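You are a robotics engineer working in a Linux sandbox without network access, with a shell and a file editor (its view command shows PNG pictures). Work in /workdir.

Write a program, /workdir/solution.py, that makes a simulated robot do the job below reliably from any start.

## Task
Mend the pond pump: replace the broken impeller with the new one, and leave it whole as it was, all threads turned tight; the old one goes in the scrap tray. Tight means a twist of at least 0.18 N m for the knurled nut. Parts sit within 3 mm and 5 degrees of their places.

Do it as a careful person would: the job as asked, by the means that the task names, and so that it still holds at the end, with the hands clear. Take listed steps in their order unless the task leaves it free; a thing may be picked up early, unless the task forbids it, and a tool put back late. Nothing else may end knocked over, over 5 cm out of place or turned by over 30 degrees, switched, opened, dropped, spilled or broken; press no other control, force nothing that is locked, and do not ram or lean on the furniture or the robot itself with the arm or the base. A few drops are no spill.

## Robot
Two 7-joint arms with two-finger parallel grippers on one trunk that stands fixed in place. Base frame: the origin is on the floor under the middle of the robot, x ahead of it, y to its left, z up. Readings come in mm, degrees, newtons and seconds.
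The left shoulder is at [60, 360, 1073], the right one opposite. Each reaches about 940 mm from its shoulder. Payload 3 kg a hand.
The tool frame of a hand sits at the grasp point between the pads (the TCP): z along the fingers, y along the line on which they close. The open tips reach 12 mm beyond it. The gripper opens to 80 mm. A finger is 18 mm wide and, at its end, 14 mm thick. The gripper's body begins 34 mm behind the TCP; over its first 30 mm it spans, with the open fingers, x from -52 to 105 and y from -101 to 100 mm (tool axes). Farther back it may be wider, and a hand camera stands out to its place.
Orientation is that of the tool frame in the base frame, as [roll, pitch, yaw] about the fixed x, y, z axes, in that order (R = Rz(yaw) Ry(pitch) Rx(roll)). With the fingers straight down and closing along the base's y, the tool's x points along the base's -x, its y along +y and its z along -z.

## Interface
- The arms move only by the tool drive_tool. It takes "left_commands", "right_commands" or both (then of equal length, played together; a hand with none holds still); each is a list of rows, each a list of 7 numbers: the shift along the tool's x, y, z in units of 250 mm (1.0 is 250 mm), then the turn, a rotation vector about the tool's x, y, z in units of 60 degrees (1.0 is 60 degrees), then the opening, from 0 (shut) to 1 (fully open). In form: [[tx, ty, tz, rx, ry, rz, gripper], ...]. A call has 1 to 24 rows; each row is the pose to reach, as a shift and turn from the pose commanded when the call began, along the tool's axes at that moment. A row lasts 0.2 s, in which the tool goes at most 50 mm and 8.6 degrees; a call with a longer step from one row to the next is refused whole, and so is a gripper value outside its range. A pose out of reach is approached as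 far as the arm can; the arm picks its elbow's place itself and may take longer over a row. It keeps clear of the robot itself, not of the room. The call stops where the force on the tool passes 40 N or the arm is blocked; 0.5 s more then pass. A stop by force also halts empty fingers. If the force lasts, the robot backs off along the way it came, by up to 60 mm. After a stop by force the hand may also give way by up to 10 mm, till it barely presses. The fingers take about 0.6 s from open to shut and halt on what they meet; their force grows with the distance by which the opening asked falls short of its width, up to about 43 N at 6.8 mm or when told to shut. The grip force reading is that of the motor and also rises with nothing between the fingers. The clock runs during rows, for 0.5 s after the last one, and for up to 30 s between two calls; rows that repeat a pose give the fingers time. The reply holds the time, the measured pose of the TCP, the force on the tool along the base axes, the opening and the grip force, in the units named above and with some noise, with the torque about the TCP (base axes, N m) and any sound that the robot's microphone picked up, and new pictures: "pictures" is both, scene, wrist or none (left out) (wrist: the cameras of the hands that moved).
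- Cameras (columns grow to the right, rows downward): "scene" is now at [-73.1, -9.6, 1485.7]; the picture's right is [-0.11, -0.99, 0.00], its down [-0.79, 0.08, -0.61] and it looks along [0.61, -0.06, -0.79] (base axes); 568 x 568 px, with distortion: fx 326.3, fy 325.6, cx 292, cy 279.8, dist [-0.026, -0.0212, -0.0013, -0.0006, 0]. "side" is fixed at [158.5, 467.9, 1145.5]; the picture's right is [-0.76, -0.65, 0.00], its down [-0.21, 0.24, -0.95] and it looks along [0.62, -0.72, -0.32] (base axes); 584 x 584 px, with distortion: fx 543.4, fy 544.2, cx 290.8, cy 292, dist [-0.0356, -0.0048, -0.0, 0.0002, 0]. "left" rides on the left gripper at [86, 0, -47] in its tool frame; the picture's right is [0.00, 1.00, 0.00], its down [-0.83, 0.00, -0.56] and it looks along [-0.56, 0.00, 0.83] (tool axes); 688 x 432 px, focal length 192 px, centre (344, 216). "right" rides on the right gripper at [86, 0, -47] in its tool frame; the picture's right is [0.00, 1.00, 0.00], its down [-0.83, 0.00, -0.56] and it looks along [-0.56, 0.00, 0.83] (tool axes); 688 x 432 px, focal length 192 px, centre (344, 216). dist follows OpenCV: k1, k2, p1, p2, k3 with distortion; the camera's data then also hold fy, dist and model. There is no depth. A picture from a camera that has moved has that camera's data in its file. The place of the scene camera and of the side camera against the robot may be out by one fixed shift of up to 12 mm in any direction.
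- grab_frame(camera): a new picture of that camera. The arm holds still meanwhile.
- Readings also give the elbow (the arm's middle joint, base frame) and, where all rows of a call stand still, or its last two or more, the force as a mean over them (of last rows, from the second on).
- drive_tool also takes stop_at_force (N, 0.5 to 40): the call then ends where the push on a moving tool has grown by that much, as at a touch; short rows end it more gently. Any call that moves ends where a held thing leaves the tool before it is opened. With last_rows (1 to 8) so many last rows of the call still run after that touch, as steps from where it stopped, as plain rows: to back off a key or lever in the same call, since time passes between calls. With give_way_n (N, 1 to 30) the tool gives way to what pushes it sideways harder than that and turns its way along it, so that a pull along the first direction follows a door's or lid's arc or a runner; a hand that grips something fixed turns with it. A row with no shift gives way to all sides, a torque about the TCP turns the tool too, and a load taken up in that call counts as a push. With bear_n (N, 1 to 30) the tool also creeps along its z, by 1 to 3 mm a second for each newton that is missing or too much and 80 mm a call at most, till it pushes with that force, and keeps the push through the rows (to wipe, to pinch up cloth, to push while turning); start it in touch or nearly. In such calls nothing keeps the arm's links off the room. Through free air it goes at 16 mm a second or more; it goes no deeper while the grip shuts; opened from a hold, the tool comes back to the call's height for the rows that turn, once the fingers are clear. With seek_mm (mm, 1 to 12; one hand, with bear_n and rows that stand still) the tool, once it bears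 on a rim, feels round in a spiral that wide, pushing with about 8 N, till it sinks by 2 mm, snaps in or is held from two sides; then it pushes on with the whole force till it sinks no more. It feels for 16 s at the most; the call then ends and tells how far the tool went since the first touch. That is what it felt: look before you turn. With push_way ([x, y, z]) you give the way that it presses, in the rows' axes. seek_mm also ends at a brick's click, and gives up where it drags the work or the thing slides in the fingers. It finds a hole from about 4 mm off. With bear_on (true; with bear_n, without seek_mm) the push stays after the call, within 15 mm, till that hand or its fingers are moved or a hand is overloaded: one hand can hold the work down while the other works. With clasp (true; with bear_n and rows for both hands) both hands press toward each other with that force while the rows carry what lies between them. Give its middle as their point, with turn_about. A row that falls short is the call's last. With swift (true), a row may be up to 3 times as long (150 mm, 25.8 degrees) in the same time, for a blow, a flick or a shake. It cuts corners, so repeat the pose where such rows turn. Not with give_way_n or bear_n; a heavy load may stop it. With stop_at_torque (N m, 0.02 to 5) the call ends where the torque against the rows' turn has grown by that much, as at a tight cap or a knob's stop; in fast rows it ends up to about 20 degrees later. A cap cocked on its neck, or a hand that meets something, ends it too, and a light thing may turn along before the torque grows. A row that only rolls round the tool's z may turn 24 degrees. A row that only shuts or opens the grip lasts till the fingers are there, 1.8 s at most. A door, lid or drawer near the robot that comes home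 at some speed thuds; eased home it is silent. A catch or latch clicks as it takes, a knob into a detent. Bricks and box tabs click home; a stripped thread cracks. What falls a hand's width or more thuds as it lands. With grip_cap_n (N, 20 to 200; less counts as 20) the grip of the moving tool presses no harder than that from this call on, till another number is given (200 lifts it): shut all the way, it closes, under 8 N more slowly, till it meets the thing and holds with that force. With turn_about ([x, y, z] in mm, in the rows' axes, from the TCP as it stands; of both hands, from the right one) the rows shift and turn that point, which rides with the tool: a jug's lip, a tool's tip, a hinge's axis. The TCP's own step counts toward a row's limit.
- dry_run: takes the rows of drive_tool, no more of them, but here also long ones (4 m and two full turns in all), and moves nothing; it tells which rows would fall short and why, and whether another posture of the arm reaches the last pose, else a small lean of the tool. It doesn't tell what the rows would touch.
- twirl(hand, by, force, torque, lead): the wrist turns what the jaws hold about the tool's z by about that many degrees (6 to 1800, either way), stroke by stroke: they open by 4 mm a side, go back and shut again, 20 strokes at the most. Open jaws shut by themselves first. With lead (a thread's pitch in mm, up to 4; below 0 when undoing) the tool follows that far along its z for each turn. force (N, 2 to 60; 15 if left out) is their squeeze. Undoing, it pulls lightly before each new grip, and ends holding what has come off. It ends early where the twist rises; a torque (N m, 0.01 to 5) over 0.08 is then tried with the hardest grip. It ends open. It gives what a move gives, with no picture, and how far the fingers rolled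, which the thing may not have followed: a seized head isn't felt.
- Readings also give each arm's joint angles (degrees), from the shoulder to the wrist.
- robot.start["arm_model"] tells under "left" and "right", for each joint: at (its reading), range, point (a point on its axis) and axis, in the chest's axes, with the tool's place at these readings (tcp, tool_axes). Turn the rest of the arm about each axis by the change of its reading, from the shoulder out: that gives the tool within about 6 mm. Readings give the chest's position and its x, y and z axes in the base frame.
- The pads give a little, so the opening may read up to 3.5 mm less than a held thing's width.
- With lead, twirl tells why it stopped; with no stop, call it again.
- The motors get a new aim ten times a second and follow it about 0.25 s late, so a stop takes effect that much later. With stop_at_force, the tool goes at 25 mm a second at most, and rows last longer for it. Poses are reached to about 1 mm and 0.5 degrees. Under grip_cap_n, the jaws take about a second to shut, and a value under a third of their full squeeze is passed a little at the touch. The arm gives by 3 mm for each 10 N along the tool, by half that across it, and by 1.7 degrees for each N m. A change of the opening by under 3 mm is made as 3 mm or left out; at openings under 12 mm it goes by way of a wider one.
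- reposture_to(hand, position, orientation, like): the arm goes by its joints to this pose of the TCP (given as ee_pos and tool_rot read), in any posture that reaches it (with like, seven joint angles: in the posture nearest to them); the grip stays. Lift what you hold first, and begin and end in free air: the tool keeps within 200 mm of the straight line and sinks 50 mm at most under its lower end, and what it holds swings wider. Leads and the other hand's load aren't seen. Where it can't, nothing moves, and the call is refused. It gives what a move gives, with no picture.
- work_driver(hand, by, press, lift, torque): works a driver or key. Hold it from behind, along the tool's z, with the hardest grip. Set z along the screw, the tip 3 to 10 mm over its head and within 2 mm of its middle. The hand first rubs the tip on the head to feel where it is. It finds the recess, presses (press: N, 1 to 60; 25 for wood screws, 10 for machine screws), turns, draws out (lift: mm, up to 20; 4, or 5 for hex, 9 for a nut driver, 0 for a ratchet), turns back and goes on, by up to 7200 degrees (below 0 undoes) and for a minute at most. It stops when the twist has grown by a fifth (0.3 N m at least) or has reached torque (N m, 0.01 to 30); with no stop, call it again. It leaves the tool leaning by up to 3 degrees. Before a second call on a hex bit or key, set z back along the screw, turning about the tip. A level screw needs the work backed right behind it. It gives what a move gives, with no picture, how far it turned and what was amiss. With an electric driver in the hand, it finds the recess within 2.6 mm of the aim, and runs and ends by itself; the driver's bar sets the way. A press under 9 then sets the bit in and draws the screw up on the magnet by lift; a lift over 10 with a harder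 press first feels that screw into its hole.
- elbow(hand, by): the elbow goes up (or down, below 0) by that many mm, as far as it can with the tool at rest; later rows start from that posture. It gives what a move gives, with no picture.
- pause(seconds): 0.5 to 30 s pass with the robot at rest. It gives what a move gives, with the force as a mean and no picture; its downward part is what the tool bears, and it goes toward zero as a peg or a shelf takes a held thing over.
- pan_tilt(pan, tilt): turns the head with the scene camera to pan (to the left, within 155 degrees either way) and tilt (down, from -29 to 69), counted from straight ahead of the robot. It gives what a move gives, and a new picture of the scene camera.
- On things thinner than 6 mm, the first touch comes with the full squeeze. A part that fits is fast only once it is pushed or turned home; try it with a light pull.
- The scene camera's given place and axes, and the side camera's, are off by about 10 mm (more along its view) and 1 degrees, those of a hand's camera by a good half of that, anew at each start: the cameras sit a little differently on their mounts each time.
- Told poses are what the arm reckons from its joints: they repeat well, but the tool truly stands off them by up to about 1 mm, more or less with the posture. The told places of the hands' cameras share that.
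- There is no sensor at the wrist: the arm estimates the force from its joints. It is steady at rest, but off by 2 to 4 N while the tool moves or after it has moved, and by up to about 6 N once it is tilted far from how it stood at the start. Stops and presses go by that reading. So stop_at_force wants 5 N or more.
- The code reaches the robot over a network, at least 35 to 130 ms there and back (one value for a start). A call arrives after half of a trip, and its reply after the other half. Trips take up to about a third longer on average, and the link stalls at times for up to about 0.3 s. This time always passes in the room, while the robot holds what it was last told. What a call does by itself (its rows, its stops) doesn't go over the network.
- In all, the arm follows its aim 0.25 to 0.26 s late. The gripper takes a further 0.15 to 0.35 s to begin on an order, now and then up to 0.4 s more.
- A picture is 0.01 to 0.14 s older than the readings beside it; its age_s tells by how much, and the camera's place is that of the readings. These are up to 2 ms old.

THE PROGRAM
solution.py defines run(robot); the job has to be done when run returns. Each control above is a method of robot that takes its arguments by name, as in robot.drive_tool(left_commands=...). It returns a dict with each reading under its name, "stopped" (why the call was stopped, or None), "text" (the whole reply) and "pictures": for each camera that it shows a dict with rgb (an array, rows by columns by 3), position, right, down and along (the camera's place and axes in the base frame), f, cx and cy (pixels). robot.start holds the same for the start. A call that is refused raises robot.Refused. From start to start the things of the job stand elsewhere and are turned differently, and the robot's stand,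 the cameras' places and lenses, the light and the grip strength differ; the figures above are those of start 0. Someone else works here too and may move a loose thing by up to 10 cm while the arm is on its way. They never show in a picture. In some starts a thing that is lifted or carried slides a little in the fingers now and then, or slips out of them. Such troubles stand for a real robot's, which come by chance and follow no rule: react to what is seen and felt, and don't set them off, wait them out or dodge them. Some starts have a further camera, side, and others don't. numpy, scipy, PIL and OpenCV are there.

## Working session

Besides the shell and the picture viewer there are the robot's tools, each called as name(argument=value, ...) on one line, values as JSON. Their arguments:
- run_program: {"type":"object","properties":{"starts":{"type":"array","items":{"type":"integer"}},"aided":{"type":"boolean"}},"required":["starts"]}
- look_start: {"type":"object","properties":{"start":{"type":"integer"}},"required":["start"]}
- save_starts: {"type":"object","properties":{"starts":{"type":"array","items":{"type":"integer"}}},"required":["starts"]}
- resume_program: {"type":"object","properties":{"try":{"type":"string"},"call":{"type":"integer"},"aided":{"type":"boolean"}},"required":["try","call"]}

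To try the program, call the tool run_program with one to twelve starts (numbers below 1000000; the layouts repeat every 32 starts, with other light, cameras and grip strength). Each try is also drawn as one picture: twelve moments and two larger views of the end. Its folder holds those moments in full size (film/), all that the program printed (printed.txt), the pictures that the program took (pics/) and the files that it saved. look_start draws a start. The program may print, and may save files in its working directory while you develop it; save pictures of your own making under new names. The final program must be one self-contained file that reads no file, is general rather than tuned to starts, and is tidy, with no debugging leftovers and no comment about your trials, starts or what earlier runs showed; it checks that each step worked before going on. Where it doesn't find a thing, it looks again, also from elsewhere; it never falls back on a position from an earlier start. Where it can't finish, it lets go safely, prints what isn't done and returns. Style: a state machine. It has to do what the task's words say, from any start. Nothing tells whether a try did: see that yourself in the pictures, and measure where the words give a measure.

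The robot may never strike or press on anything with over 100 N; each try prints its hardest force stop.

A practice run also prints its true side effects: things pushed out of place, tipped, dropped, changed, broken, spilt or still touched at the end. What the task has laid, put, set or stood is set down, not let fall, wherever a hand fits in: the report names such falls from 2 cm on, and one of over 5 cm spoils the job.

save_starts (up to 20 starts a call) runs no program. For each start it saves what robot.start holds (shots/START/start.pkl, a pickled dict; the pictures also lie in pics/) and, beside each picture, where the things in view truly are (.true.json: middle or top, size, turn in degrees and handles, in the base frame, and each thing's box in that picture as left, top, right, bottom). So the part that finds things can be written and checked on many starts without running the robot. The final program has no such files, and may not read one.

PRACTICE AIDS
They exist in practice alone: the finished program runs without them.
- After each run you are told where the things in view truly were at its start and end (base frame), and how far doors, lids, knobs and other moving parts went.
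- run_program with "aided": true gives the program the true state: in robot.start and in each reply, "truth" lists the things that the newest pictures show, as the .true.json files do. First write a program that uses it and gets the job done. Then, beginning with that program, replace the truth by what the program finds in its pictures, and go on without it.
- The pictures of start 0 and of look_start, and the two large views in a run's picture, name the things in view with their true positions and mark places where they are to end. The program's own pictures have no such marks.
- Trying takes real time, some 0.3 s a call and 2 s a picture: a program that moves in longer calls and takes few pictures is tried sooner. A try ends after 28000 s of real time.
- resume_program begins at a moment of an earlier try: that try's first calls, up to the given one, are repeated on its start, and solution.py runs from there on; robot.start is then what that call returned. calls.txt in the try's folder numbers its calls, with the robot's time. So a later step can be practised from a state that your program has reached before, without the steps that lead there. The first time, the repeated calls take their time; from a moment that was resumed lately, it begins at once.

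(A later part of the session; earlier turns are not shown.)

View /tmp/m1.png

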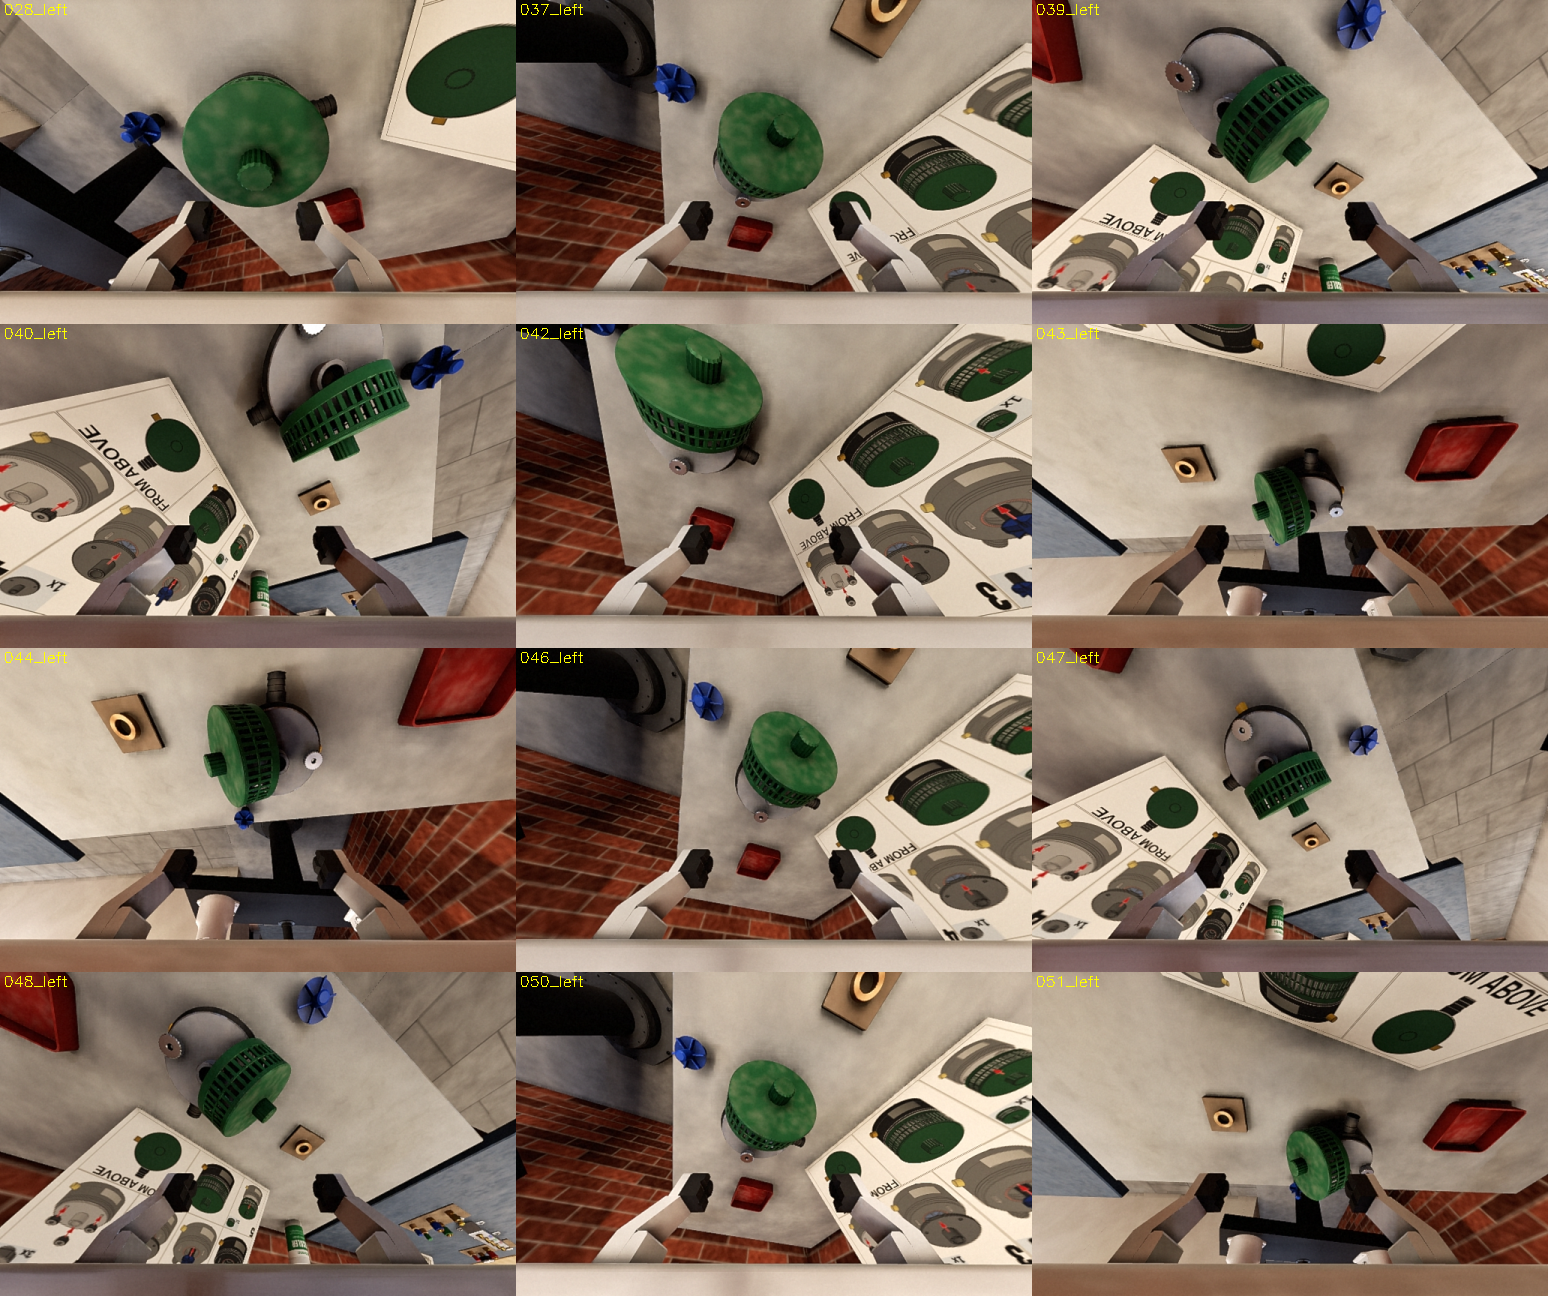

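```bash
cd /workdir && cat src/b_vision.py
```

```text
# ---------------------------------------------------------------- seeing

SCATTER = np.random.default_rng(0).normal(size=(120, 5))
TUMBLE = np.random.default_rng(0).uniform(size=(6000, 5))


def blur(image, sigma):
    return cv2.GaussianBlur(image, (0, 0), sigma)


def sample(image, pixels):
    """An image's values at pixels of any array shape; zero outside it."""
    flat = pixels.reshape(-1, 2).astype(np.float32)
    block = np.resize(flat, (len(flat) // 1024 + 1, 1024, 2))
    values = cv2.remap(image, block, None, cv2.INTER_LINEAR)
    return values.reshape(block.size // 2, -1)[:len(flat)].reshape(pixels.shape[:-1] + image.shape[2:])


class View:
    """A hand camera's picture, with the camera's place, its edges and its colours."""

    FINGER_TIPS = np.array([0.0, 31.0, 92.0])   # in the camera's told axes

    def __init__(self, picture, mount=None):
        self.focal = picture['f']
        self.centre = np.array([picture['cx'], picture['cy']]) - 0.5
        self.told_place = np.array(picture['position'], float)
        axes = np.stack([picture['right'], picture['down'], picture['along']], 1)
        self.told_axes = Rotation.from_matrix(axes)
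        self.remount(np.zeros(6) if mount is None else mount)

        rgb = blur(np.asarray(picture['rgb'], np.float32), 0.8)
        low, high = np.percentile(rgb.min(2), (75, 92))
        self.rgb = rgb / rgb[(rgb.min(2) >= low) & (rgb.min(2) <= high)].mean(0)
        shades = np.sqrt(self.rgb + 0.15)
        crisp = 1.3 * shades - 0.9 * blur(shades, 3)   # soft shadows are no edges
        self.down, self.right = np.gradient(crisp, axis=(0, 1))
        xx, yy, xy = [(a * b).mean(2) for a, b in
                      ((self.right, self.right), (self.down, self.down), (self.right, self.down))]
        self.grain = 2.5 * np.sqrt(np.percentile(xx + yy, 35))
        self.busy = np.sqrt(blur(xx + yy, 1.5))
        strength = self.busy ** 2 + self.grain ** 2
        # edges by their doubled angle, whichever side is the darker, and by their signed slope
        self.edges = np.dstack([(xx - yy) / strength, 2 * xy / strength,
                                self.right.mean(2) / np.sqrt(strength), self.down.mean(2) / np.sqrt(strength)])
        self.soft_edges = blur(self.edges, 1.3)

    def remount(self, mount):
        """Allow for the camera's shift and turn on its mount."""
        self.place = self.told_place + self.told_axes.apply(mount[:3])
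        self.axes = (self.told_axes * Rotation.from_rotvec(mount[3:], degrees=True)).as_matrix()
        self.last_row = self.pixel(self.told_place + self.told_axes.apply(self.FINGER_TIPS))[1]

    def pixel(self, points):
        local = (points - self.place) @ self.axes
        return local[..., :2] / np.maximum(local[..., 2:], 1.0) * self.focal + self.centre

    def ground(self, pixels, z):
        """Where the rays through pixels meet the level z."""
        ray = joined((pixels - self.centre) / self.focal, 1.0) @ self.axes.T
        return self.place[:2] + ray[..., :2] * (z - self.place[2]) / np.minimum(ray[..., 2:], -1e-3)

    def tinted(self, tint):
        """Mask of the pixels that have a named look."""
        red, green, blue = colours = np.moveaxis(blur(self.rgb, 1.0) + 0.04, 2, 0)
        darkest, brightest = colours.min(0), colours.max(0)
        return {'green': ndimage.grey_closing((green > 1.25 * red) & (green > 1.15 * blue), 51),
                'blue': (blue > 1.7 * red) & (blue > 1.45 * green),
                'red': (red > 1.9 * green) & (red > 1.9 * blue),
                'brown': (red > 1.5 * blue) & (green > 1.15 * blue) & (red > green) & (red < 2.2 * green),
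                'bare': (self.busy < 0.03) & (darkest > 0.4) & (brightest < 1.4 * darkest),
                'dark': (np.maximum(red, green) < 0.4),
                'grey': (blur(red - 1.6 * blue, 3) < 0) & (blur(blue, 3) > 0.14),
                'glinting': (ndimage.maximum_filter(self.busy, 9) > 0.025) & (blur(blue, 3) > 0.14)}[tint]


@dataclass(frozen=True)
class Ring:
    """A circular edge of a figure."""
    radius: float
    height: float
    samples: int
    darker: int = 0    # 1 for a hole, which is darker inside than outside
    faint: float = 0   # the angle to either side of its near point where it is unclear while it stands upright


class Figure:
    """How a round thing looks, and the means to find it in pictures.

    Its stance is x, y, z of the middle of its underside, the bearing that
    its axis tilts toward, and that tilt.
    """

    def __init__(self, tint, anchor, drums, rings, rests=(0,), ribs=0, colour=None):
        self.tint, self.anchor = tint, anchor   # its look at this height on its axis
        self.colour = colour or tint            # its look there from a side where it mirrors nothing
        self.drums = drums                      # radius, bottom, top, samples on each flank
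        self.rests = rests                      # tilts at which it can lie on a level top
        points = []                             # radius, bearing, height, darker inside, faint, flank
        for ring in rings:
            angles = np.linspace(-180, 180, 2 * ring.samples + 1)[1::2]
            points += [(ring.radius, angle, ring.height, ring.darker, abs(angle) < ring.faint, 0) for angle in angles]
        for radius, bottom, top, samples in drums:
            for height in np.linspace(bottom, top, samples + 2)[1:-1]:
                points += [(radius, 0, height, 0, 0, flank) for flank in (-1, 1)]
        for flank in np.linspace(-0.6, 0.6, ribs):   # the last drum may be ribbed
            points.append((drums[-1][0], 0, np.mean(drums[-1][1:3]), 0, 0, flank))
        self.radius, self.angle, self.height, self.darker, self.faint, self.flank = np.array(points, float).T
        self.rib = self.flank % 1 != 0

    def middle(self, stance):
        return stance[..., :3] + self.anchor * axis_of(stance)

    def about(self, middle, turn, tilt):
        """Its stance with its middle at a point."""
        return drawn_back(joined(middle, turn, tilt), -self.anchor)

    def rest_height(self, tilt):
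        cos, sin = cos_sin(tilt)
        return np.max([radius * abs(sin) - z * cos for radius, *ends, _ in self.drums for z in ends], 0)

    def outline(self, view, stance):
        """Pixels on its edges, their outward normals, and which of them are in sight."""
        foot, axis = stance[..., None, :3], axis_of(stance)[..., None, :]
        eye_up = ((view.place - foot) * axis).sum(-1)
        front = view.place - foot - eye_up[..., None] * axis
        eye_out = norm(front) + 1e-6
        front = front / eye_out[..., None]
        side = np.cross(axis, front)
        angle = np.radians(self.angle) + self.flank * np.arccos(np.minimum(self.radius / eye_out, 1))
        cos, sin = np.cos(angle), np.sin(angle)
        outward = cos[..., None] * front + sin[..., None] * side
        points = foot + self.radius[:, None] * outward + self.height[:, None] * axis
        pixels = view.pixel(points)
        along = view.pixel(points + np.where(self.flank[:, None], axis, np.cross(axis, outward))) - pixels
        normals = along[..., ::-1] * (1, -1) / (norm(along)[..., None] + 1e-9)
        normals *= np.sign(((view.pixel(points + outward) - pixels) * normals).sum(-1, keepdims=True))

        seen = (pixels > 2).all(-1) & (pixels < (2 * view.centre[0] - 2, view.last_row)).all(-1)
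        seen &= (self.flank == 0) | (eye_out > self.radius + 1.3 * abs(eye_up) * self.rib)
        seen &= (self.darker == 0) | (abs(eye_up - self.height) > 0.5 * eye_out)
        seen &= (self.faint == 0) | (axis[..., 2] < 0.5)
        x, y = self.radius * cos, self.radius * sin
        nearest = (self.radius ** 2 - x * eye_out) / ((eye_out - x) ** 2 + y ** 2 + 1e-9)
        for radius, bottom, top, _ in self.drums:
            ends = [np.clip((z - self.height) / (eye_up - self.height + 1e-6), 0, 1)
                    for z in (bottom + 0.01, top - 0.01)]
            share = np.clip(nearest, np.minimum(*ends), np.maximum(*ends))
            passes = np.hypot(x + share * (eye_out - x), y - share * y)
            seen &= (ends[0] == ends[1]) | (passes > radius - 1e-4)
        return pixels, normals, seen

    def score(self, view, stance, soft=False, share=0.45):
        """How well the picture's edges follow at least a share of its outline: 1 at best, 0 by chance."""
        pixels, normals, seen = self.outline(view, stance)
        edges = sample(view.soft_edges if soft else view.edges, pixels)
        x, y = np.moveaxis(normals, -1, 0)
        either = edges[..., 0] * (x * x - y * y) + edges[..., 1] * 2 * x * y
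        signed = edges[..., 2] * x + edges[..., 3] * y
        votes = np.where(self.darker, self.darker * signed, either).clip(-1, 1)
        return (votes * seen).sum(-1) / np.maximum(seen.sum(-1), share * np.sum(self.rib + self.faint == 0))

    def match(self, view, stance, span):
        """The picture's edge points near its outline, with their normals scaled by trust."""
        pixels, normals, seen = self.outline(view, stance)
        steps = np.arange(-span, span + 0.1, 0.25)
        trail = pixels[:, None] + normals[:, None] * steps[:, None]
        slope = (sample(view.right, trail) * normals[:, None, :1]
                 + sample(view.down, trail) * normals[:, None, 1:])
        slope = np.where(self.darker[:, None], self.darker[:, None] * slope.mean(2), norm(slope) / 3 ** 0.5)
        slope = ndimage.gaussian_filter1d(slope, 2, axis=1, mode='nearest')
        peaks = slope[:, 1:-1] * (slope[:, 1:-1] > np.maximum(slope[:, :-2], slope[:, 2:]))
        best = (peaks * np.exp(-(steps[1:-1] / span) ** 2)).argmax(1)
        rows = np.arange(len(pixels))
        trust = (seen & ~self.rib) * np.clip(peaks[rows, best] / (2 * view.grain), 0, 1)
        return trail[rows, best + 1], normals * trust[:, None]

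    def misfits(self, views, stance, matches):
        return np.concatenate([((self.outline(view, stance)[0] - found) * normals).sum(-1)
                               for view, (found, normals) in zip(views, matches)])

    def refine(self, views, stance, leeway):
        """Fit a stance to the edges in views; `leeway` tells how far each of its numbers may be off."""
        leeway, change = np.array(leeway, float), np.zeros(5)
        for spread, soft in ((0.6, True), (0.35, True), (0.2, False), (0.12, False)):
            trials = change + spread * SCATTER * (leeway > 0)
            scores = sum(self.score(view, stance + trials * leeway, soft) for view in views)
            change = trials[np.argsort(scores)[-3:]].mean(0)
        for span in (2.0, 1.75):
            matches = [self.match(view, stance + change * leeway, span) for view in views]
            change = solve(lambda c: self.misfits(views, stance + c * leeway, matches), change)
        return stance + change * leeway

    def find(self, view, near, within, floors, tilts=(0,), odds=None, leeway=(3, 3, 0, 15, 0)):
        """Stances on any of some levels that fit the picture, each with its score, the best first.

        `odds` tells, for places of its middle, its level and an eye, how likely it is to be seen there.
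        """
        pixels = 2.0 * np.argwhere(view.tinted(self.tint)[:int(view.last_row):2, ::2])[:, ::-1]
        stances, scores, found = [], [], []
        for floor, tilt in product(floors, tilts):
            z = floor + self.rest_height(tilt) + self.anchor * cos_sin(tilt)[0]
            middles = joined(view.ground(pixels, z), z)
            middles = middles[norm(middles[:, :2] - near) < within]
            weights = odds(middles, floor, view.place) if odds else np.ones(len(middles))
            batches = np.array_split(np.flatnonzero(weights), len(middles) // 1000 + 1)
            for turn, batch in product(range(0, 360, 20 if tilt % 180 else 360), batches):
                stances.append(self.about(middles[batch], turn, tilt))
                scores.append(self.score(view, stances[-1], soft=True) * weights[batch] ** 2)
        stances, scores = np.concatenate(stances), np.concatenate(scores)
        while len(found) < 6 and scores.max(initial=0) > 0.15:
            stance = stances[scores.argmax()]
            alike = norm(stances[:, :3] - stance[:3]) + 15 * norm(axis_of(stances) - axis_of(stance)) < 9
            scores[alike | (scores < 0.5 * scores.max())] = 0
            scores[norm(self.middle(stances) - self.middle(stance)) < 20] *= 0.92   # give other places their turn
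            stance = self.refine([view], stance, leeway)
            found.append((float(self.score(view, stance)), stance))
        return best_first(found)

    def confirm(self, view, stance, within):
        """Like find, at and near a known stance. One view cannot tell a leaning thing's stance anew."""
        leaning = stance[4] != 0
        there = self.refine([view], stance, (3, 3, 0, 10 * leaning, 0))
        nearby = [] if leaning else self.find(view, stance[:2], within, [stance[2]])
        return best_first([(self.score(view, there, share=0.15 if leaning else 0.45), there), *nearby])

    def find_roughly(self, view, near, within, z):
        """Like find, for a camera whose place on its mount is not known yet."""
        return self.find(view, near, within, z + np.arange(-32, 33, 8), leeway=(4, 4, 4, 0, 0))

    def hunt(self, views, near, within, floors, odds):
        """Like find, but in several views, also between the levels, and lying or leaning in any way."""
        def fit_best(trials, weight):
            stance = trials[sum(self.score(view, trials, soft=True) for view in views).argmax()]
            stance = self.refine(views, stance, (2, 2, 2, 8, 8 if stance[4] % 180 else 0))
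            scores = sorted(self.score(view, stance) for view in views)
            coloured = any(sample(masks[view], view.pixel(self.middle(stance))) for view in views)
            inside, floor = self.middle(stance) - 6 * UP, stance[2] - self.rest_height(stance[4])
            weight *= odds(inside, floor, inside) * (1 if coloured and floor > TABLE - 3 else 0.7)
            return weight * np.mean(scores + scores[1:]), stance   # the worst view counts half

        masks = {view: view.tinted(self.colour).astype(np.float32) for view in views}
        found, middles = [], []
        for view in views:
            upright, anyhow = (self.find(view, near, within, floors, tilts, odds) for tilts in ((0,), self.rests))
            for _, stance in upright[:2] + anyhow:
                ray = self.middle(stance) - view.place
                rises = np.arange(TABLE, DECK + 45, 1.5) + self.rest_height(stance[4]) - stance[2]
                found.append(fit_best(stance + rises[:, None] * joined(ray / ray[2], 0, 0), 1))
        for _, stance in best_first(found):
            if all(norm(self.middle(stance) - other) > 5 for other in middles):
                middles.append(self.middle(stance))
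        for middle in middles[:3]:
            turns, tilts = (TUMBLE[:, 3:] * (360, self.rests[-1])).T
            found.append(fit_best(self.about(middle + 9 * (TUMBLE[:, :3] - 0.5), turns, tilts), 0.95))
        for _, stance in best_first(found)[:1] if 180 in self.rests else ():   # end for end, it looks much the same
            other_end = drawn_back(stance, sum(max(self.drums)[1:3]))[:3]
            found.append(fit_best(joined([other_end], stance[3] + 180, 180 - stance[4]), 0.95))
        return best_first(found)


def best_first(found):
    return sorted((entry for entry in found if entry[0] > 0), key=lambda entry: -entry[0])


def solve(misfits, guess, rounds=2):
    """Robust least squares for numbers scaled so that their likely size is 1."""
    unit = np.eye(len(guess))
    for _ in range(rounds):
        base = misfits(guess)
        slopes = np.stack([misfits(guess + 0.01 * step) - base for step in unit], 1) / 0.01
        change = 0 * guess
        for _ in range(8):
            rest = base + slopes @ change
            scale = max(0.7, 1.5 * abs(rest).sum() / (np.count_nonzero(rest) + 1))
            weighted = slopes.T / (1 + (rest / scale) ** 2)
            change = -np.linalg.solve(weighted @ slopes + 0.5 * unit, weighted @ base + 0.5 * guess)
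        guess = guess + change
    return guess


def find_turn(views, middle, features):
    """The bearing of three features (figure, height) on the stud circle, and their mean score."""
    turns = np.arange(0, 360, 0.2)
    scores = np.mean([figure.score(view, joined(middle + STUD_CIRCLE * heading(turns + 120 * k), z, 0, 0))
                      for view in views for k, (figure, z) in enumerate(features)], 0)
    scores = ndimage.gaussian_filter1d(scores, 2.5, mode='wrap')
    return turns[scores.argmax()], scores.max()


def find_mount(figure, sightings, stance, doubt):
    """A camera's shift and turn on its mount, from views of one upright thing and its stance in each.

    The thing truly has the given stance, give or take `doubt` sideways.
    """
    views, stances = zip(*sightings)
    start = np.r_[np.zeros(6), stance]
    leeway, change = np.array([5, 5, 8, 0.6, 0.6, 0.6, doubt, doubt, 0, 0, 0]), np.zeros(11)

    def misfits(change):
        numbers = start + change * leeway
        for view in views:
            view.remount(numbers[:6])
        return figure.misfits(views, numbers[6:], matches)

    for _ in range(3):
        matches = [figure.match(view, seen, 2.5) for view, seen in zip(views, stances)]
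        change = solve(misfits, change, rounds=5)
        misfits(change)
        stances = [(start + change * leeway)[6:]] * len(views)
    if np.mean([figure.score(view, stances[0]) for view in views]) < 0.5:
        raise Setback('the views of the pump do not agree')
    return (change * leeway)[:6], stances[0]


class TableMap:
    """Where the table top is, and where it is bare."""

    CELL = 4.0
    GRID = np.stack(np.meshgrid(np.arange(250, 1100, CELL), np.arange(-900, 1000, CELL)), -1)

    def __init__(self, view, pump):
        patches, _ = ndimage.label(self.from_above(view, 'bare', TABLE))
        nearby = patches[(norm(self.GRID - pump) < 220) & (patches > 0)]
        if len(nearby) < 1500:
            raise Setback('the table is not to be seen')
        bare = (patches == np.bincount(nearby).argmax()).astype(np.uint8)
        top = cv2.fillConvexPoly(np.zeros_like(bare), cv2.convexHull(cv2.findNonZero(bare)), 1)
        self.room = self.CELL * ndimage.distance_transform_edt(bare)
        self.inland = self.CELL * (ndimage.distance_transform_edt(top) - ndimage.distance_transform_edt(1 - top))

    def add(self, view):
        """Take in the wide bare patches that a further view shows close by."""
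        close = norm(self.GRID - view.place[:2]) < 1.5 * (view.place[2] - TABLE)
        patches, _ = ndimage.label(self.from_above(view, 'bare', TABLE) & close & (self.inland > 0))
        wide = (patches > 0) & (np.bincount(patches.ravel())[patches] > 1000)
        self.room = self.CELL * ndimage.distance_transform_edt(wide | (self.room > 0))

    def from_above(self, view, tint, z):
        mask = view.tinted(tint)[:int(view.last_row)].astype(np.float32)
        return sample(mask, view.pixel(joined(self.GRID, z))) > 0.5

    def at(self, layer, xy):
        return sample(layer, (xy - self.GRID[0, 0]) / self.CELL)

    def ashore(self, xy):
        """The place next to xy that is away from the table's edges, where walls may be."""
        places = self.GRID[self.inland > 50]
        return xy if self.at(self.inland, xy) > 50 else places[norm(places - xy).argmin()]

    def find_tray(self, view):
        """The middle of the red tray, or None."""
        red = ndimage.binary_closing(self.from_above(view, 'red', TABLE + 18) & (self.inland > 10), iterations=2)
        outlines, _ = cv2.findContours(red.astype(np.uint8), cv2.RETR_EXTERNAL, cv2.CHAIN_APPROX_NONE)
        for outline in sorted(outlines, key=cv2.contourArea, reverse=True):
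            middle, sides, _ = cv2.minAreaRect(outline)
            inside = cv2.fillConvexPoly(np.zeros(red.shape, np.uint8), cv2.convexHull(outline), 1)
            if 90 < min(sides) * self.CELL and max(sides) * self.CELL < 210 and red[inside > 0].mean() > 0.5:
                return self.GRID[0, 0] + self.CELL * np.array(middle)
        return None


# ---------------------------------------------------------------- the parts

CAGE_ASKEW = 156   # its tilt when it lies on its knob and the edge of its top
CAGE_LOOK = Figure('green', 45, [(68.7, 0, 50.5, 4), (15.8, 50.5, 74, 4)],
                   [Ring(68.7, 50.5, 90, faint=60), Ring(15.8, 74, 16), Ring(65.3, 0, 6),
                    Ring(68.7, 0, 48, faint=180), Ring(68.7, 12, 60, faint=180)],
                   rests=(0, 15, 35, 90, CAGE_ASKEW, 180))
COVER_LOOK = Figure('dark', 32, [(63.7, 0, 5.7, 0), (15, 5.7, 32, 3)],
                    [Ring(63.7, 5.7, 60), Ring(15, 32, 16), Ring(10.6, 32, 30, darker=1)], rests=(0, 15, 35))
HOUSING_LOOK = Figure('dark', 70, [(64.1, 0, 69.7, 0)],
                      [Ring(64.1, 69.7, 60), Ring(32.5, 70.4, 50), Ring(28.5, 70.4, 20)])
NUT_LOOK = Figure('glinting', 12, [(7, 0, 7, 2), (12.5, 7, 16.6, 4)],
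                  [Ring(12.5, 16.6, 28), Ring(12.5, 7, 16), Ring(7, 0, 12), Ring(7, 7, 12),
                   Ring(3, 17, 16, darker=1), Ring(3, 0, 12, darker=1)],
                  rests=(0, 47, 90, 180), ribs=12, colour='grey')
NEW_LOOK, OLD_LOOK = (Figure(tint, 55, [(10, 0, 35, 8), (23, 35, 37, 0), (7, 37, 67, 8)],
                             [Ring(10, 0, 16), Ring(23, 37, 36), Ring(7, 67, 16)], rests=(0, 30, 70, 125))
                      for tint in ('blue', 'brown'))
STUD_LOOK = Figure('glinting', 8, [(3, 0, 10.4, 6)], [Ring(2.5, 11, 12), Ring(3.5, 0, 12)])
HOLE_LOOK = Figure('dark', 0, [], [Ring(3.7, 0, 16, darker=1)])


@dataclass(frozen=True)
class Shape:
    """Measures for handling a round part; heights count from its underside."""
    radius: float
    height: float
    grip: float        # height of the TCP in a grip from above
    hold: float        # height of the point to take it by when it lies over
    width: float       # finger gap in a grip
    opening: float     # finger gap for coming and going
    seat: float        # where its underside lies in the whole pump
    lead_in: float     # how far over its seat it first can touch
    tipping: tuple     # the tilts beyond which it falls on its side, and on its head
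    span: float = 0    # finger gap that takes it in however it lies, if there is one
    aside: float = 0   # distance of the grip from its axis

    def trouble(self, tilt):
        """The cost of letting it go at a tilt."""
        return 4 * tilt + 300 * np.searchsorted(self.tipping, tilt)


CAGE = Shape(70, 75, 71, 68, 31, 56, TABLE + 62, 42, (55, 115))
CAGE_RIM = replace(CAGE, hold=4, width=2, opening=30, aside=67)   # for taking it when it lies on its head
COVER = Shape(64, 32, 24, 24, 29, 44, DECK, 21, (40,))
NUT = Shape(13, 17, 18, 12, 25, 33, DECK + 6, 11, (25, 108), 37)
IMPELLER = Shape(23, 68, 64, 62, 13, 34, TABLE + 22, 48, (9,), 80)


@dataclass(eq=False)
class Part:
    """What is known of one part."""
    name: str
    shape: Shape
    figure: Figure
    where: str = 'pump'        # pump, table, hand, tray or lost
    stance: np.ndarray = None
    spot: np.ndarray = None    # the place on the table that is kept free for it
    failed_grips: tuple = ()   # for each grip that failed since it fell over, whether it was a rough one

    def __post_init__(self):
        self.stance = np.array([0, 0, self.shape.seat, 0, 0], float)

    def moved_to(self, stance):
        """Take on a measured stance; a nearly plumb axis counts as plumb, and keeps its turn."""
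        axis = axis_of(stance)
        tilt = np.degrees(np.arccos(axis[2]))
        plumb = 180.0 * round(tilt / 180)
        attitude = (bearing(axis), tilt) if abs(tilt - plumb) > 6 else (self.stance[3], plumb)
        self.stance = joined(stance[:3], *attitude)

    @property
    def handle(self):
        return CAGE_RIM if self.shape is CAGE and self.stance[4] > CAGE.tipping[1] else self.shape

    @property
    def xy(self):
        return self.figure.middle(self.stance)[:2]

    @property
    def floor(self):
        return self.stance[2] - self.figure.rest_height(self.stance[4])

    def bulk(self, stance):
        """Upright cylinders (x, y, radius, top) that enclose it at a stance."""
        cos, sin = np.abs(cos_sin(stance[4]))
        for radius, bottom, top, _ in self.figure.drums:
            x, y, z = stance[:3] + (bottom + top) / 2 * axis_of(stance)
            half = (top - bottom) / 2
            yield x, y, np.hypot(radius, half * sin) + 1, z + half * cos + radius * sin + 1
```

```bash
cd /workdir && cat src/a_motion.py | head -150; cat runs/044_start5018/pics/037_left.json; ls; 
```

```text
"""Mend the pond pump: open it, swap the impeller, and close it tight again.

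Lengths are in mm, angles in degrees, forces in N, all in the robot's base frame.
"""
from dataclasses import dataclass, replace
from enum import Enum
from functools import partial
from itertools import product

import cv2
import numpy as np
from scipy import ndimage
from scipy.spatial.transform import Rotation

TABLE = 740.0            # height of the table top
DECK = TABLE + 70.0      # top face of the pump housing
CHAMBER = TABLE + 55.0   # floor of the impeller's chamber in it
CLUTTER = TABLE + 32.0   # top of what else lies on the table
STUD_CIRCLE = 51.0
STUD_TOP = TABLE + 87.0
THREAD = 6.1             # turns of a nut on its stud, of 1 mm each
FINGER_TIP = 12.0        # beyond the TCP
SOFT_GRIP, HARD_GRIP = 20, 200
ALL_ROUND = (-165, -45, 75)   # turns of the hand for looking at a thing from three sides
UP = np.array([0.0, 0.0, 1.0])


class Setback(Exception):
    """A step did not work; it is worth another try."""


# ---------------------------------------------------------------- geometry

def norm(v):
    return np.linalg.norm(v, axis=-1)


def cos_sin(angle):
    return np.cos(np.radians(angle)), np.sin(np.radians(angle))


def heading(angle):
    return np.stack(cos_sin(angle), -1)


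def bearing(v):
    return np.degrees(np.arctan2(v[..., 1], v[..., 0]))


def wrap(angle, period=360.0):
    return (angle + period / 2) % period - period / 2


def joined(vectors, *numbers):
    """Vectors with numbers added at their ends; both may be arrays of such."""
    columns = np.moveaxis(np.asarray(vectors, float), -1, 0)
    return np.stack(np.broadcast_arrays(*columns, *numbers), -1)


def axis_of(stance):
    """A stance is x, y, z, a bearing, and the tilt of an upright axis toward that bearing.

    For a part, the point is the middle of its underside. For a hand it is the TCP, the
    axis runs up along the fingers, and the bearing, its yaw, points away from its camera.
    """
    cos, sin = cos_sin(stance[..., 4])
    return joined(heading(stance[..., 3]) * sin[..., None], cos)


def tool_axes(pose):
    return Rotation.from_euler('ZY', pose[..., 3:5] + (0, 180), degrees=True)


def raised(pose, by):
    return pose + (0, 0, by, 0, 0)


def drawn_back(pose, by):
    return pose + by * joined(axis_of(pose), 0, 0)


def tip_depth(lean):
    cos, sin = cos_sin(lean)
    return FINGER_TIP * cos + 9 * abs(sin)


def line(start, goal, step=40.0):
    """The rows from one pose to another, within the drive's limits."""
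    way = goal - start
    only_spins = norm(way[:2]) < 1e-6 and abs(way[2]) < 1 and start[4] == goal[4] == 0
    rows = np.ceil(max(norm(way[:3]) / step, norm(way[3:]) / (24 if only_spins else 8)) - 1e-6)
    return list(np.linspace(start, goal, int(rows) + 1)[1:])


# ---------------------------------------------------------------- moving

class Arm:
    """Drives one arm by poses in the base frame."""

    REACH = 698.0   # from shoulder to wrist, nearly stretched

    def __init__(self, robot, side):
        self.robot, self.side, self.reply = robot, side, robot.start
        self.sign = 1 if side == 'left' else -1
        self.shoulder = np.array([60.0, 360.0 * self.sign, 1073.0])
        self.ready, self.resting = self.ahead(570, 20, TABLE + 250), self.ahead(320, 3, TABLE + 320)
        self.opening = 80.0
        self.mount = None        # the hand camera's offset from its told place
        self.aim = np.zeros(5)   # the pose last commanded
        self.take_stock()

    def reading(self, name):
        return np.array(self.reply[f'{self.side}_{name}'], float)

    @property
    def axes(self):
        return Rotation.from_euler('xyz', self.reading('tool_rot'), degrees=True)

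    @property
    def pose(self):
        place = self.reading('ee_pos')
        yaw, lean, _ = (self.axes * tool_axes(np.zeros(5))).as_euler('ZYX', degrees=True)
        return joined(place, self.unwound(place[:2], yaw), lean)

    @property
    def gap(self):
        return float(self.reading('finger_gap'))

    @property
    def push(self):
        return self.reading('contact_force')[2]

    @property
    def twist(self):
        return self.reading('wrist_torque')[2]

    @property
    def contorted(self):
        return abs(self.reading('joint angles')[[0, 2, 4]]).max() > 105

    def heard(self, sound):
        return any(text.startswith('heard') and sound in text for text in self.reply['text'].splitlines())

    def ahead(self, distance, inward, z, lean=0.0):
        """A pose in the plane of the arm, which is turned inward by some angle."""
        yaw = -inward * self.sign
        return joined(self.shoulder[:2] + distance * heading(yaw), z, yaw, lean)

    def outward(self, xy):
        return bearing(xy - self.shoulder[:2])
{"position": [666.9, 362.3, 987.4], "right": [0.8292, 0.559, 0.0016], "down": [0.4617, -0.6866, 0.5616], "along": [0.3151, -0.4649, -0.8274], "f": 191.5, "cx": 344.0, "cy": 216.0, "age_s": 0.055}cal1.py
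crop2.py
crops.py
ct.py
data
dbg.py
dbg2.py
dbg3.py
dev.py
e1.py
e10.py
e2.py
e3.py
e4.py
e5.py
e6.py
e7.py
e8.py
e9.py
ed.py
fake.py
ff.sh
final_v10.py
final_v6.py
final_v8.py
final_v9.py
hc.py
hs.py
ht.py
keep.sh
lg.sh
lib0.py
lib1.py
mkres.py
mont.py
nd.py
nv.py
pics
plantest.py
reach.py
rep.sh
runs
shots
sl.py
solution.py
src
src_v1
src_v10
src_v2
src_v3
src_v4
src_v5
src_v6
src_v7
src_v8
src_v9
st.py
start0
summ.py
t1.py
t2.py
t3.py
t4.py
t5.py
t6.py
t7.py
vcal.py
vcal2.py
vev.py
vis.py
vt.py
wall.py
zoom.py
```

```bash
cd /workdir && for f in hc.py hs.py ht.py ct.py ed.py keep.sh rep.sh; do echo "== $f"; cat $f; done; ls data | head -50; ls src
```

```text
== hc.py
import re,sys,numpy as np
np.set_printoptions(precision=2,suppress=True,linewidth=200)
for f in sys.argv[1:]:
    L=open(f).read().splitlines(); print('==',f,len(L))
    T=[];N=[];E=[]
    for l in L:
        m=re.match(r'(\S+) (\d+)x(\d) (\w+) (\d+)s ([\d.]+) \[.*?\] t(\d+) \| (.*)',l)
        if 'BAD' in l: print(l[:140]); continue
        if m and m.group(3)=='3':
            if 'no truth' in l: N.append(float(m.group(6)))
            else: T.append(float(m.group(6))); E.append(abs(int(m.group(7))-int(re.search(r' t(\d+) next',l).group(1))))
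    print('true',np.sort(T)[:12],np.median(T)); print('no truth',np.sort(N)); print('tilt err',np.sort(E)[-10:])
== hs.py
"""collect stored searches into data/hunts.pkl"""
import pickle,glob,os,re,numpy as np
H=[]
for d in sorted(glob.glob('data/0*_start*')):
    if d<'data/020' or not os.path.exists(d+'/log.txt'): continue
    group=[]; last=''
    for l in open(d+'/log.txt'):
        if re.match(r'\d+ \d+s',l): last=l
        m=re.match(r' +pic (\d+)',l)
        if m and '.scan.look_round' in last: group.append(int(m.group(1)))
        if '= hunt' in l and group: H.append((d,group,l.split()[2])); group=[]
pickle.dump(H,open('data/hunts.pkl','wb')); print(len(H))
== ht.py
import sys
from vis import *
exec(open('src/c_job.py').read())
np.set_printoptions(precision=1)
class R: start=pickle.load(open('shots/0/start.pkl','rb'))
def setup(d,g):
    P=[load(f'{d}/v{n:03d}.pkl') for n in g]; st=P[0]['state']; j=Job(R)
    for q,v in zip(j.parts,st['parts']): vars(q).update(v)
    vars(j).update(st['job']); j.table=TableMap.__new__(TableMap); vars(j.table).update(pickle.load(open(d+'/table.pkl','rb')))
    V=[View(p,p['mount']) for p in P]
    for v in V: j.table.add(v)
    j.use=lambda a:None; j.arm=j.arms[P[0]['cam']=='right']; j.look_round=lambda *a:V
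    return j,P,V
def MANUAL(d,g):
    if 'start127' in d and 47<g[0]<104: return [dict(name='knurled nut',centre=[772.5,-261,751],tilt=47)]
    if 'start127' in d and g[0]==105: return [dict(name='knurled nut',centre=[610,-275,751],tilt=47)]
    return []
def case(d,g,tint):
    j,P,V=setup(d,g); part=[q for q in j.parts if q.where=='lost' and q.figure.tint==tint][0]
    xy=np.array(P[0]['read'][P[0]['cam']+'_ee_pos'][:2]); close=len(g)==3
    T=[t for p in P for t in p['truth'] or MANUAL(d,g) if t['name']==part.name and all(norm(np.array(t['centre'][:2])-q.xy)>8 for q in j.parts if q.where!='lost' and q.name==part.name)]
    T=[t for t in T if norm(np.array(t['centre'][:2])-xy)<(150 if close else 180)]
    T=min(T,key=lambda t:norm(np.array(t['centre'][:2])-xy),default=None)
    if T and close and norm(np.array(T['centre'][:2])-xy)>45: xy=np.array(T['centre'][:2])+5
    t0=time.time(); F=j.scan(part,xy,800,60 if close else 180,()); t0=time.time()-t0
    mid=lambda s:s[:3]+part.shape.height/2*axis_of(s)
    tl=lambda s:np.degrees(np.arccos(axis_of(s)[2]))
    txt=f"{d[5:]} {g[0]}x{len(g)} {tint[:5]} {t0:.0f}s "
    if not F: return txt+('NONE BAD' if T else 'none')
    c,s=F[0]; txt+=f"{c:.2f} {mid(s)} t{tl(s):.0f}"
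    other=[c for c,o in F if norm(mid(o)-mid(s))>25]
    if T:
        e=norm(mid(s)-T['centre']); bad=e>(4 if close else 15) or close and (abs(tl(s)-T['tilt'])>8 or c<0.5)
        txt+=f" | err {e:.1f} t{T['tilt']} next {max(other,default=0):.2f}"+(f" BAD {T['centre']}" if bad else '')
    else: txt+=' | no truth'
    return txt
def case1(h):
    try: return case(*h)
    except Exception as e: return f'{h} ERR {e!r}'
if __name__=='__main__':
    from multiprocessing import Pool
    cv2.setNumThreads(1)
    H=[h for h in pickle.load(open('data/hunts.pkl','rb')) if eval(sys.argv[1],dict(d=h[0],g=h[1],t=h[2]))]
    with Pool(2) as pool:
        for r in pool.imap(case1,H,1): print(' '.join(r.split()),flush=True)
== ct.py
"""re-run stored calibrations, optionally with a further made-up camera offset"""
import sys,glob,re
from ht import *
np.set_printoptions(precision=2)
def cases():
    for d in sorted(glob.glob('data/03[12]_start*')):
        g=[];last=''
        for l in open(d+'/log.txt'):
            if re.match(r'\d+ \d+s',l): last=l
            m=re.match(r' +pic (\d+)',l)
            if m and '.calibrate.look_round' in last: g.append(int(m.group(1)))
            if len(g)==5 and ('= calibrate' in l or l.startswith('!!')):
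                yield d,g,(eval(re.search(r'\[.*?\]',l).group(0)) if '= cal' in l else None); g=[]
                if l.startswith('!!'): break
def one(d,g,old,want):
    P=[load(f'{d}/v{n:03d}.pkl') for n in g]; st=P[0]['state']; j=Job(R)
    for q,v in zip(j.parts,st['parts']): vars(q).update(v)
    vars(j).update(st['job']); j.arm=j.arms[P[0]['cam']=='right']
    extra=np.zeros(3) if want is None or old is None else np.array(want)-old[:3]
    for p in P: p['position']=p['position']-np.stack([p['right'],p['down'],p['along']],1)@extra
    if g[0]<10: j.pump=j.pump-(np.stack([P[0]['right'],P[0]['down'],P[0]['along']],1)@extra)[:2]
    V=[View(p) for p in P]; j.look_round=lambda xy,z,t:[V.pop(0) for _ in t]; t0=time.time()
    try: j.calibrate(20 if g[0]<10 else 1)
    except Setback as e: return f'{d} {g[0]} {want} BAD {e}'
    if old is None: return f'{d} {g[0]} NEW {j.arm.mount} {j.pump}'
    e=j.arm.mount-old-np.r_[extra,0,0,0]
    return f'{d} {g[0]} {want} {e} {time.time()-t0:.0f}s '+('BAD' if abs(e[:3]).max()>0.6 or abs(e[3:]).max()>0.25 else '')
if __name__=='__main__':
    from multiprocessing import Pool
    cv2.setNumThreads(1)
    W=eval(sys.argv[1])
    with Pool(2) as pool:
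        for r in pool.starmap(one,[(*c,W[k%len(W)]) for k,c in enumerate(cases())],1): print(' '.join(r.split()))
== ed.py
def sub(f,a,b):
    s=open(f).read(); assert s.count(a)==1,(a,s.count(a)); open(f,'w').write(s.replace(a,b))
def between(f,a,b,new):
    s=open(f).read(); assert s.count(a)==1,(a,s.count(a)); i=s.index(a); j=s.index(b,i+len(a)); open(f,'w').write(s[:i]+new+s[j:])
== keep.sh
#!/bin/bash
# move the newest run's pickles to data/
n=$(ls runs | tail -1 | cut -d_ -f1)
for d in runs/${n}_*; do b=$(basename $d); mkdir -p data/$b; mv $d/*.pkl data/$b/ 2>/dev/null; cp $d/log.txt data/$b/ 2>/dev/null; rm -rf $d/pics; done; echo $n; date
== rep.sh
#!/bin/bash
for d in data/$1_*; do echo "== $d $(grep -c . $d/log.txt)"; grep -h '^!!\|INJECT drop\|leant on\|REFUSED\|Traceback\|Error' $d/log.txt | sed 's/  */ /g; s/^\([0-9]* [0-9]*s [lr] [a-z_.]*\).*\(leant on.*\)/\1 \2/' | grep -v "${2:-slipped out}" | uniq -c | cut -c5-170; grep -h 'stops so far' $d/log.txt | sed 's/^\([0-9]* [0-9]*s [lr] [a-z_.]*\).*stops so far: \([0-9]*\), the hardest at \([0-9]*\) N.*/\1 STOP \2 \3/' | awk '{k=$(NF-1); if(k!=p)print; p=k}'; done
006_start1
006_start2
006_start22
006_start25
006_start3
006_start6
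007_start0
008_start0
009_start0
010_start0
011_start0
012_start0
013_start0
013_start2
013_start24
013_start5
014_start0
014_start1
014_start13
014_start2
014_start22
014_start24
014_start26
014_start3
014_start4
014_start5
014_start7
014_start9
015_start13
016_start0
016_start13
016_start2
016_start21
016_start22
016_start26
016_start3
016_start9
017_start33
017_start36
017_start37
017_start38
017_start39
017_start40
017_start42
017_start43
017_start44
017_start46
017_start47
017_start48
020_start13
a_motion.py
b_vision.py
c_job.py
d_dev.py
e_inject.py
```

```bash
cd /workdir && cat src/d_*.py; echo =========; cat src/e_*.py; nproc; df -h /workdir | tail -1
```

```text
# ================= development harness
import pickle, sys, traceback, time
np.set_printoptions(precision=1, suppress=True, linewidth=220)
LOG = open('log.txt', 'w')
def log(*a): print(*a, file=LOG, flush=True)
_print = print
def print(*a, **k):
    _print(*a, **k)
    if 'file' not in k: _print('!!', *a, file=LOG, flush=True)
class D: n = 0; seen = {}; truth = []; known = {}; calls = 0; job = None; cpu = time.process_time(); target = None
def _stack():
    names = []; f = sys._getframe(2)
    while f and f.f_code.co_name != 'run':
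        if f.f_code.co_name not in ('play', 'go', 'call', '_call', 'wrapper', '<listcomp>', '<lambda>'): names.append(f.f_code.co_name)
        f = f.f_back
    return names[::-1]
def _state(j):
    idx = lambda x, l: None if x is None else l.index(x)
    return dict(parts=[{k: v for k, v in vars(q).items() if k not in ('shape', 'figure')} for q in j.parts],
                arms=[{k: v for k, v in vars(a).items() if k not in ('robot', 'reply')} for a in j.arms],
                job={k: v for k, v in vars(j).items() if k in ('tray', 'pump', 'home', 'bench', 'stud_turn', 'home_turn', 'bumps', 'held_foot')},
                fitter=idx(j.fitter, j.arms), arm=idx(j.arm, j.arms), held=idx(j.held, j.parts), tight=[idx(n, j.parts) for n in j.tight])
_call0 = Arm.call
def _call(s, control, **k):
    D.calls += 1; cpu = time.process_time() - D.cpu
    try: out = _call0(s, control, **k)
    except Exception as e:
        log(D.calls, 'REFUSED', control, str(e)[:300], '.'.join(_stack()), k if control != 'drive_tool' else ''); raise
    r = s.reply; st = _stack()
    ex = [x[:130] for x in r['text'].split('\n') if not x.startswith(('left_', 'right_', 'time_s', 'chest', 'head pan', 'pictures')) and 'joints allow' not in x]
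    if control == 'reposture_to': ex.append(f"q {s.reading('joint angles')}")
    if s.side == 'right' and s.reading('elbow')[1] < -400: ex.append(f"elbow {s.reading('elbow')}")
    if cpu > 2: ex.append(f'cpu {cpu:.1f}')
    log(D.calls, f"{r['time_s']:.0f}s", s.side[0], '.'.join(st), s.pose, 'F', s.reading('contact_force'), 'T', s.reading('wrist_torque')[2], 'g', s.gap, *ex)
    if s.side in (r.get('pictures') or {}):
        p = dict(r['pictures'][s.side]); p['png'] = cv2.imencode('.png', np.asarray(p.pop('rgb'))[..., ::-1])[1].tobytes()
        p.update(cam=s.side, tag='.'.join(st), truth=r.get('truth'), mount=s.mount, call=D.calls, read={k: v for k, v in r.items() if k not in ('pictures', 'truth', 'arm_model')},
                 state=_state(D.job), target=D.target)
        D.n += 1; pickle.dump(p, open(f'v{D.n:03d}.pkl', 'wb'))
        D.truth = t = r.get('truth') or []
        new = [f"{x['name']} {[int(v) for v in x['centre']]} y{x['yaw']:.0f} t{x.get('tilt')}" for x in t if 'centre' in x and D.seen.get(str(x['centre']) + x['name']) != (x['yaw'], x.get('tilt'))]
        log('     pic', D.n, '; '.join(new))
        for x in t:
            if 'centre' in x: D.seen[str(x['centre']) + x['name']] = (x['yaw'], x.get('tilt'))
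            D.known[x['name']] = x
    D.cpu = time.process_time()
    return out
Arm.call = _call
def _trace(cls, name, show=lambda s, a, out: out):
    f = getattr(cls, name)
    def wrapper(s, *a, **k):
        if a and isinstance(a[0], Part): D.target = D.job.parts.index(a[0])
        out = f(s, *a, **k); v = show(s, a, out)
        log('     =', name, getattr(a[0], 'name', '') if a else '', v if not isinstance(v, float) else round(v, 2)); return out
    setattr(cls, name, wrapper)
for _n in ('feel_top', 'free_spot', 'final_twist'): _trace(Job, _n)
for _n in ('sight', 'locate'): _trace(Job, _n, lambda s, a, o: f'{a[0].where} {a[0].stance}')
_trace(Job, 'examine', lambda s, a, o: f'{o} {a[0].where} {a[0].stance}')
_trace(Job, 'plan_move', lambda s, a, o: f'cost {o.cost:.0f} grip {o.grip} leave {o.leave} stance {o.stance}')
_trace(Job, 'look_at_pump', lambda s, a, o: f'{s.pump} {s.stud_turn:.1f}')
_trace(Job, 'look_at_tray', lambda s, a, o: f'{s.tray}')
_trace(Job, 'plan_places', lambda s, a, o: f'bench {s.bench} tray {s.tray}')
_trace(Job, 'calibrate', lambda s, a, o: f'{np.round(s.arm.mount, 2).tolist()} {s.pump}')
for _n in ('find', 'hunt'): _trace(Figure, _n, lambda s, a, o: s.tint + ' ' + ' '.join(f'{c:.2f}{t}' for c, t in o[:3]))
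def _checkpoint(name):
    f = getattr(Job, name)
    def wrapper(s):
        log('=====', name, 'after call', D.calls)
        if s.table is not None and not hasattr(D, 'table'): D.table = 1; pickle.dump(vars(s.table), open('table.pkl', 'wb'))
        pickle.dump(_state(s), open(f's{D.calls:04d}_{name}.pkl', 'wb'))
        return f(s)
    setattr(Job, name, wrapper)
for _s in list(State)[:-1]: _checkpoint(_s.name.lower())
def run(robot):
    D.job = Job(robot)
    try: D.job.run()
    except Exception: print(traceback.format_exc())
=========


# ================= development only: let parts fall on purpose, to test the recovery
class I: rng = None; plan = {}; armed = None; count = {}
_lift0, _play0 = Job.lift, Arm.play
def _lift(s, part, move):
    if I.rng is None:
        I.rng = np.random.default_rng(int(np.asarray(s.robot.start['pictures']['scene']['rgb']).sum()))
        keys = [(k, w) for k in range(7) for w in ('pump', 'table') if (k, w) != (6, 'pump')]
        p = np.array([WEIGHTS[k] for k, w in keys], float)
        I.plan = {keys[i] for i in I.rng.choice(len(keys), DROPS, replace=False, p=p / p.sum())}
        log('INJECT plan', I.plan)
    key = (s.parts.index(part), part.where); start = s.arm.aim.copy(); I.armed = None
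    _lift0(s, part, move)
    if key in I.plan:
        I.plan.remove(key); I.armed = (start, I.rng.uniform(50, 140))
def _play(s, path, picture=False, **options):
    if I.armed and D.job.held and not options:
        far = [k for k, p in enumerate(path) if norm(p[:3] - I.armed[0][:3]) > I.armed[1]]
        if far:
            I.armed = None; k = far[0]
            if k > 0: _play0(s, path[:k])
            s.opening = s.gap + 10
            _play0(s, [(s.aim + path[k]) / 2, path[k], path[k], path[k], path[k]])
            log('INJECT drop', D.job.held.name, s.pose)
            s.opening = 0.0
            s.reply = dict(s.reply, stopped='the held thing left the tool'); s.take_stock()
            return s.reply['stopped']
    return _play0(s, path, picture, **options)
Job.lift, Arm.play = _lift, _play
WEIGHTS, DROPS = (0.7, 0.7, 1, 1, 1, 2, 4), 3
2
/dev/vda        252G  9.3G   72G  12% /
```

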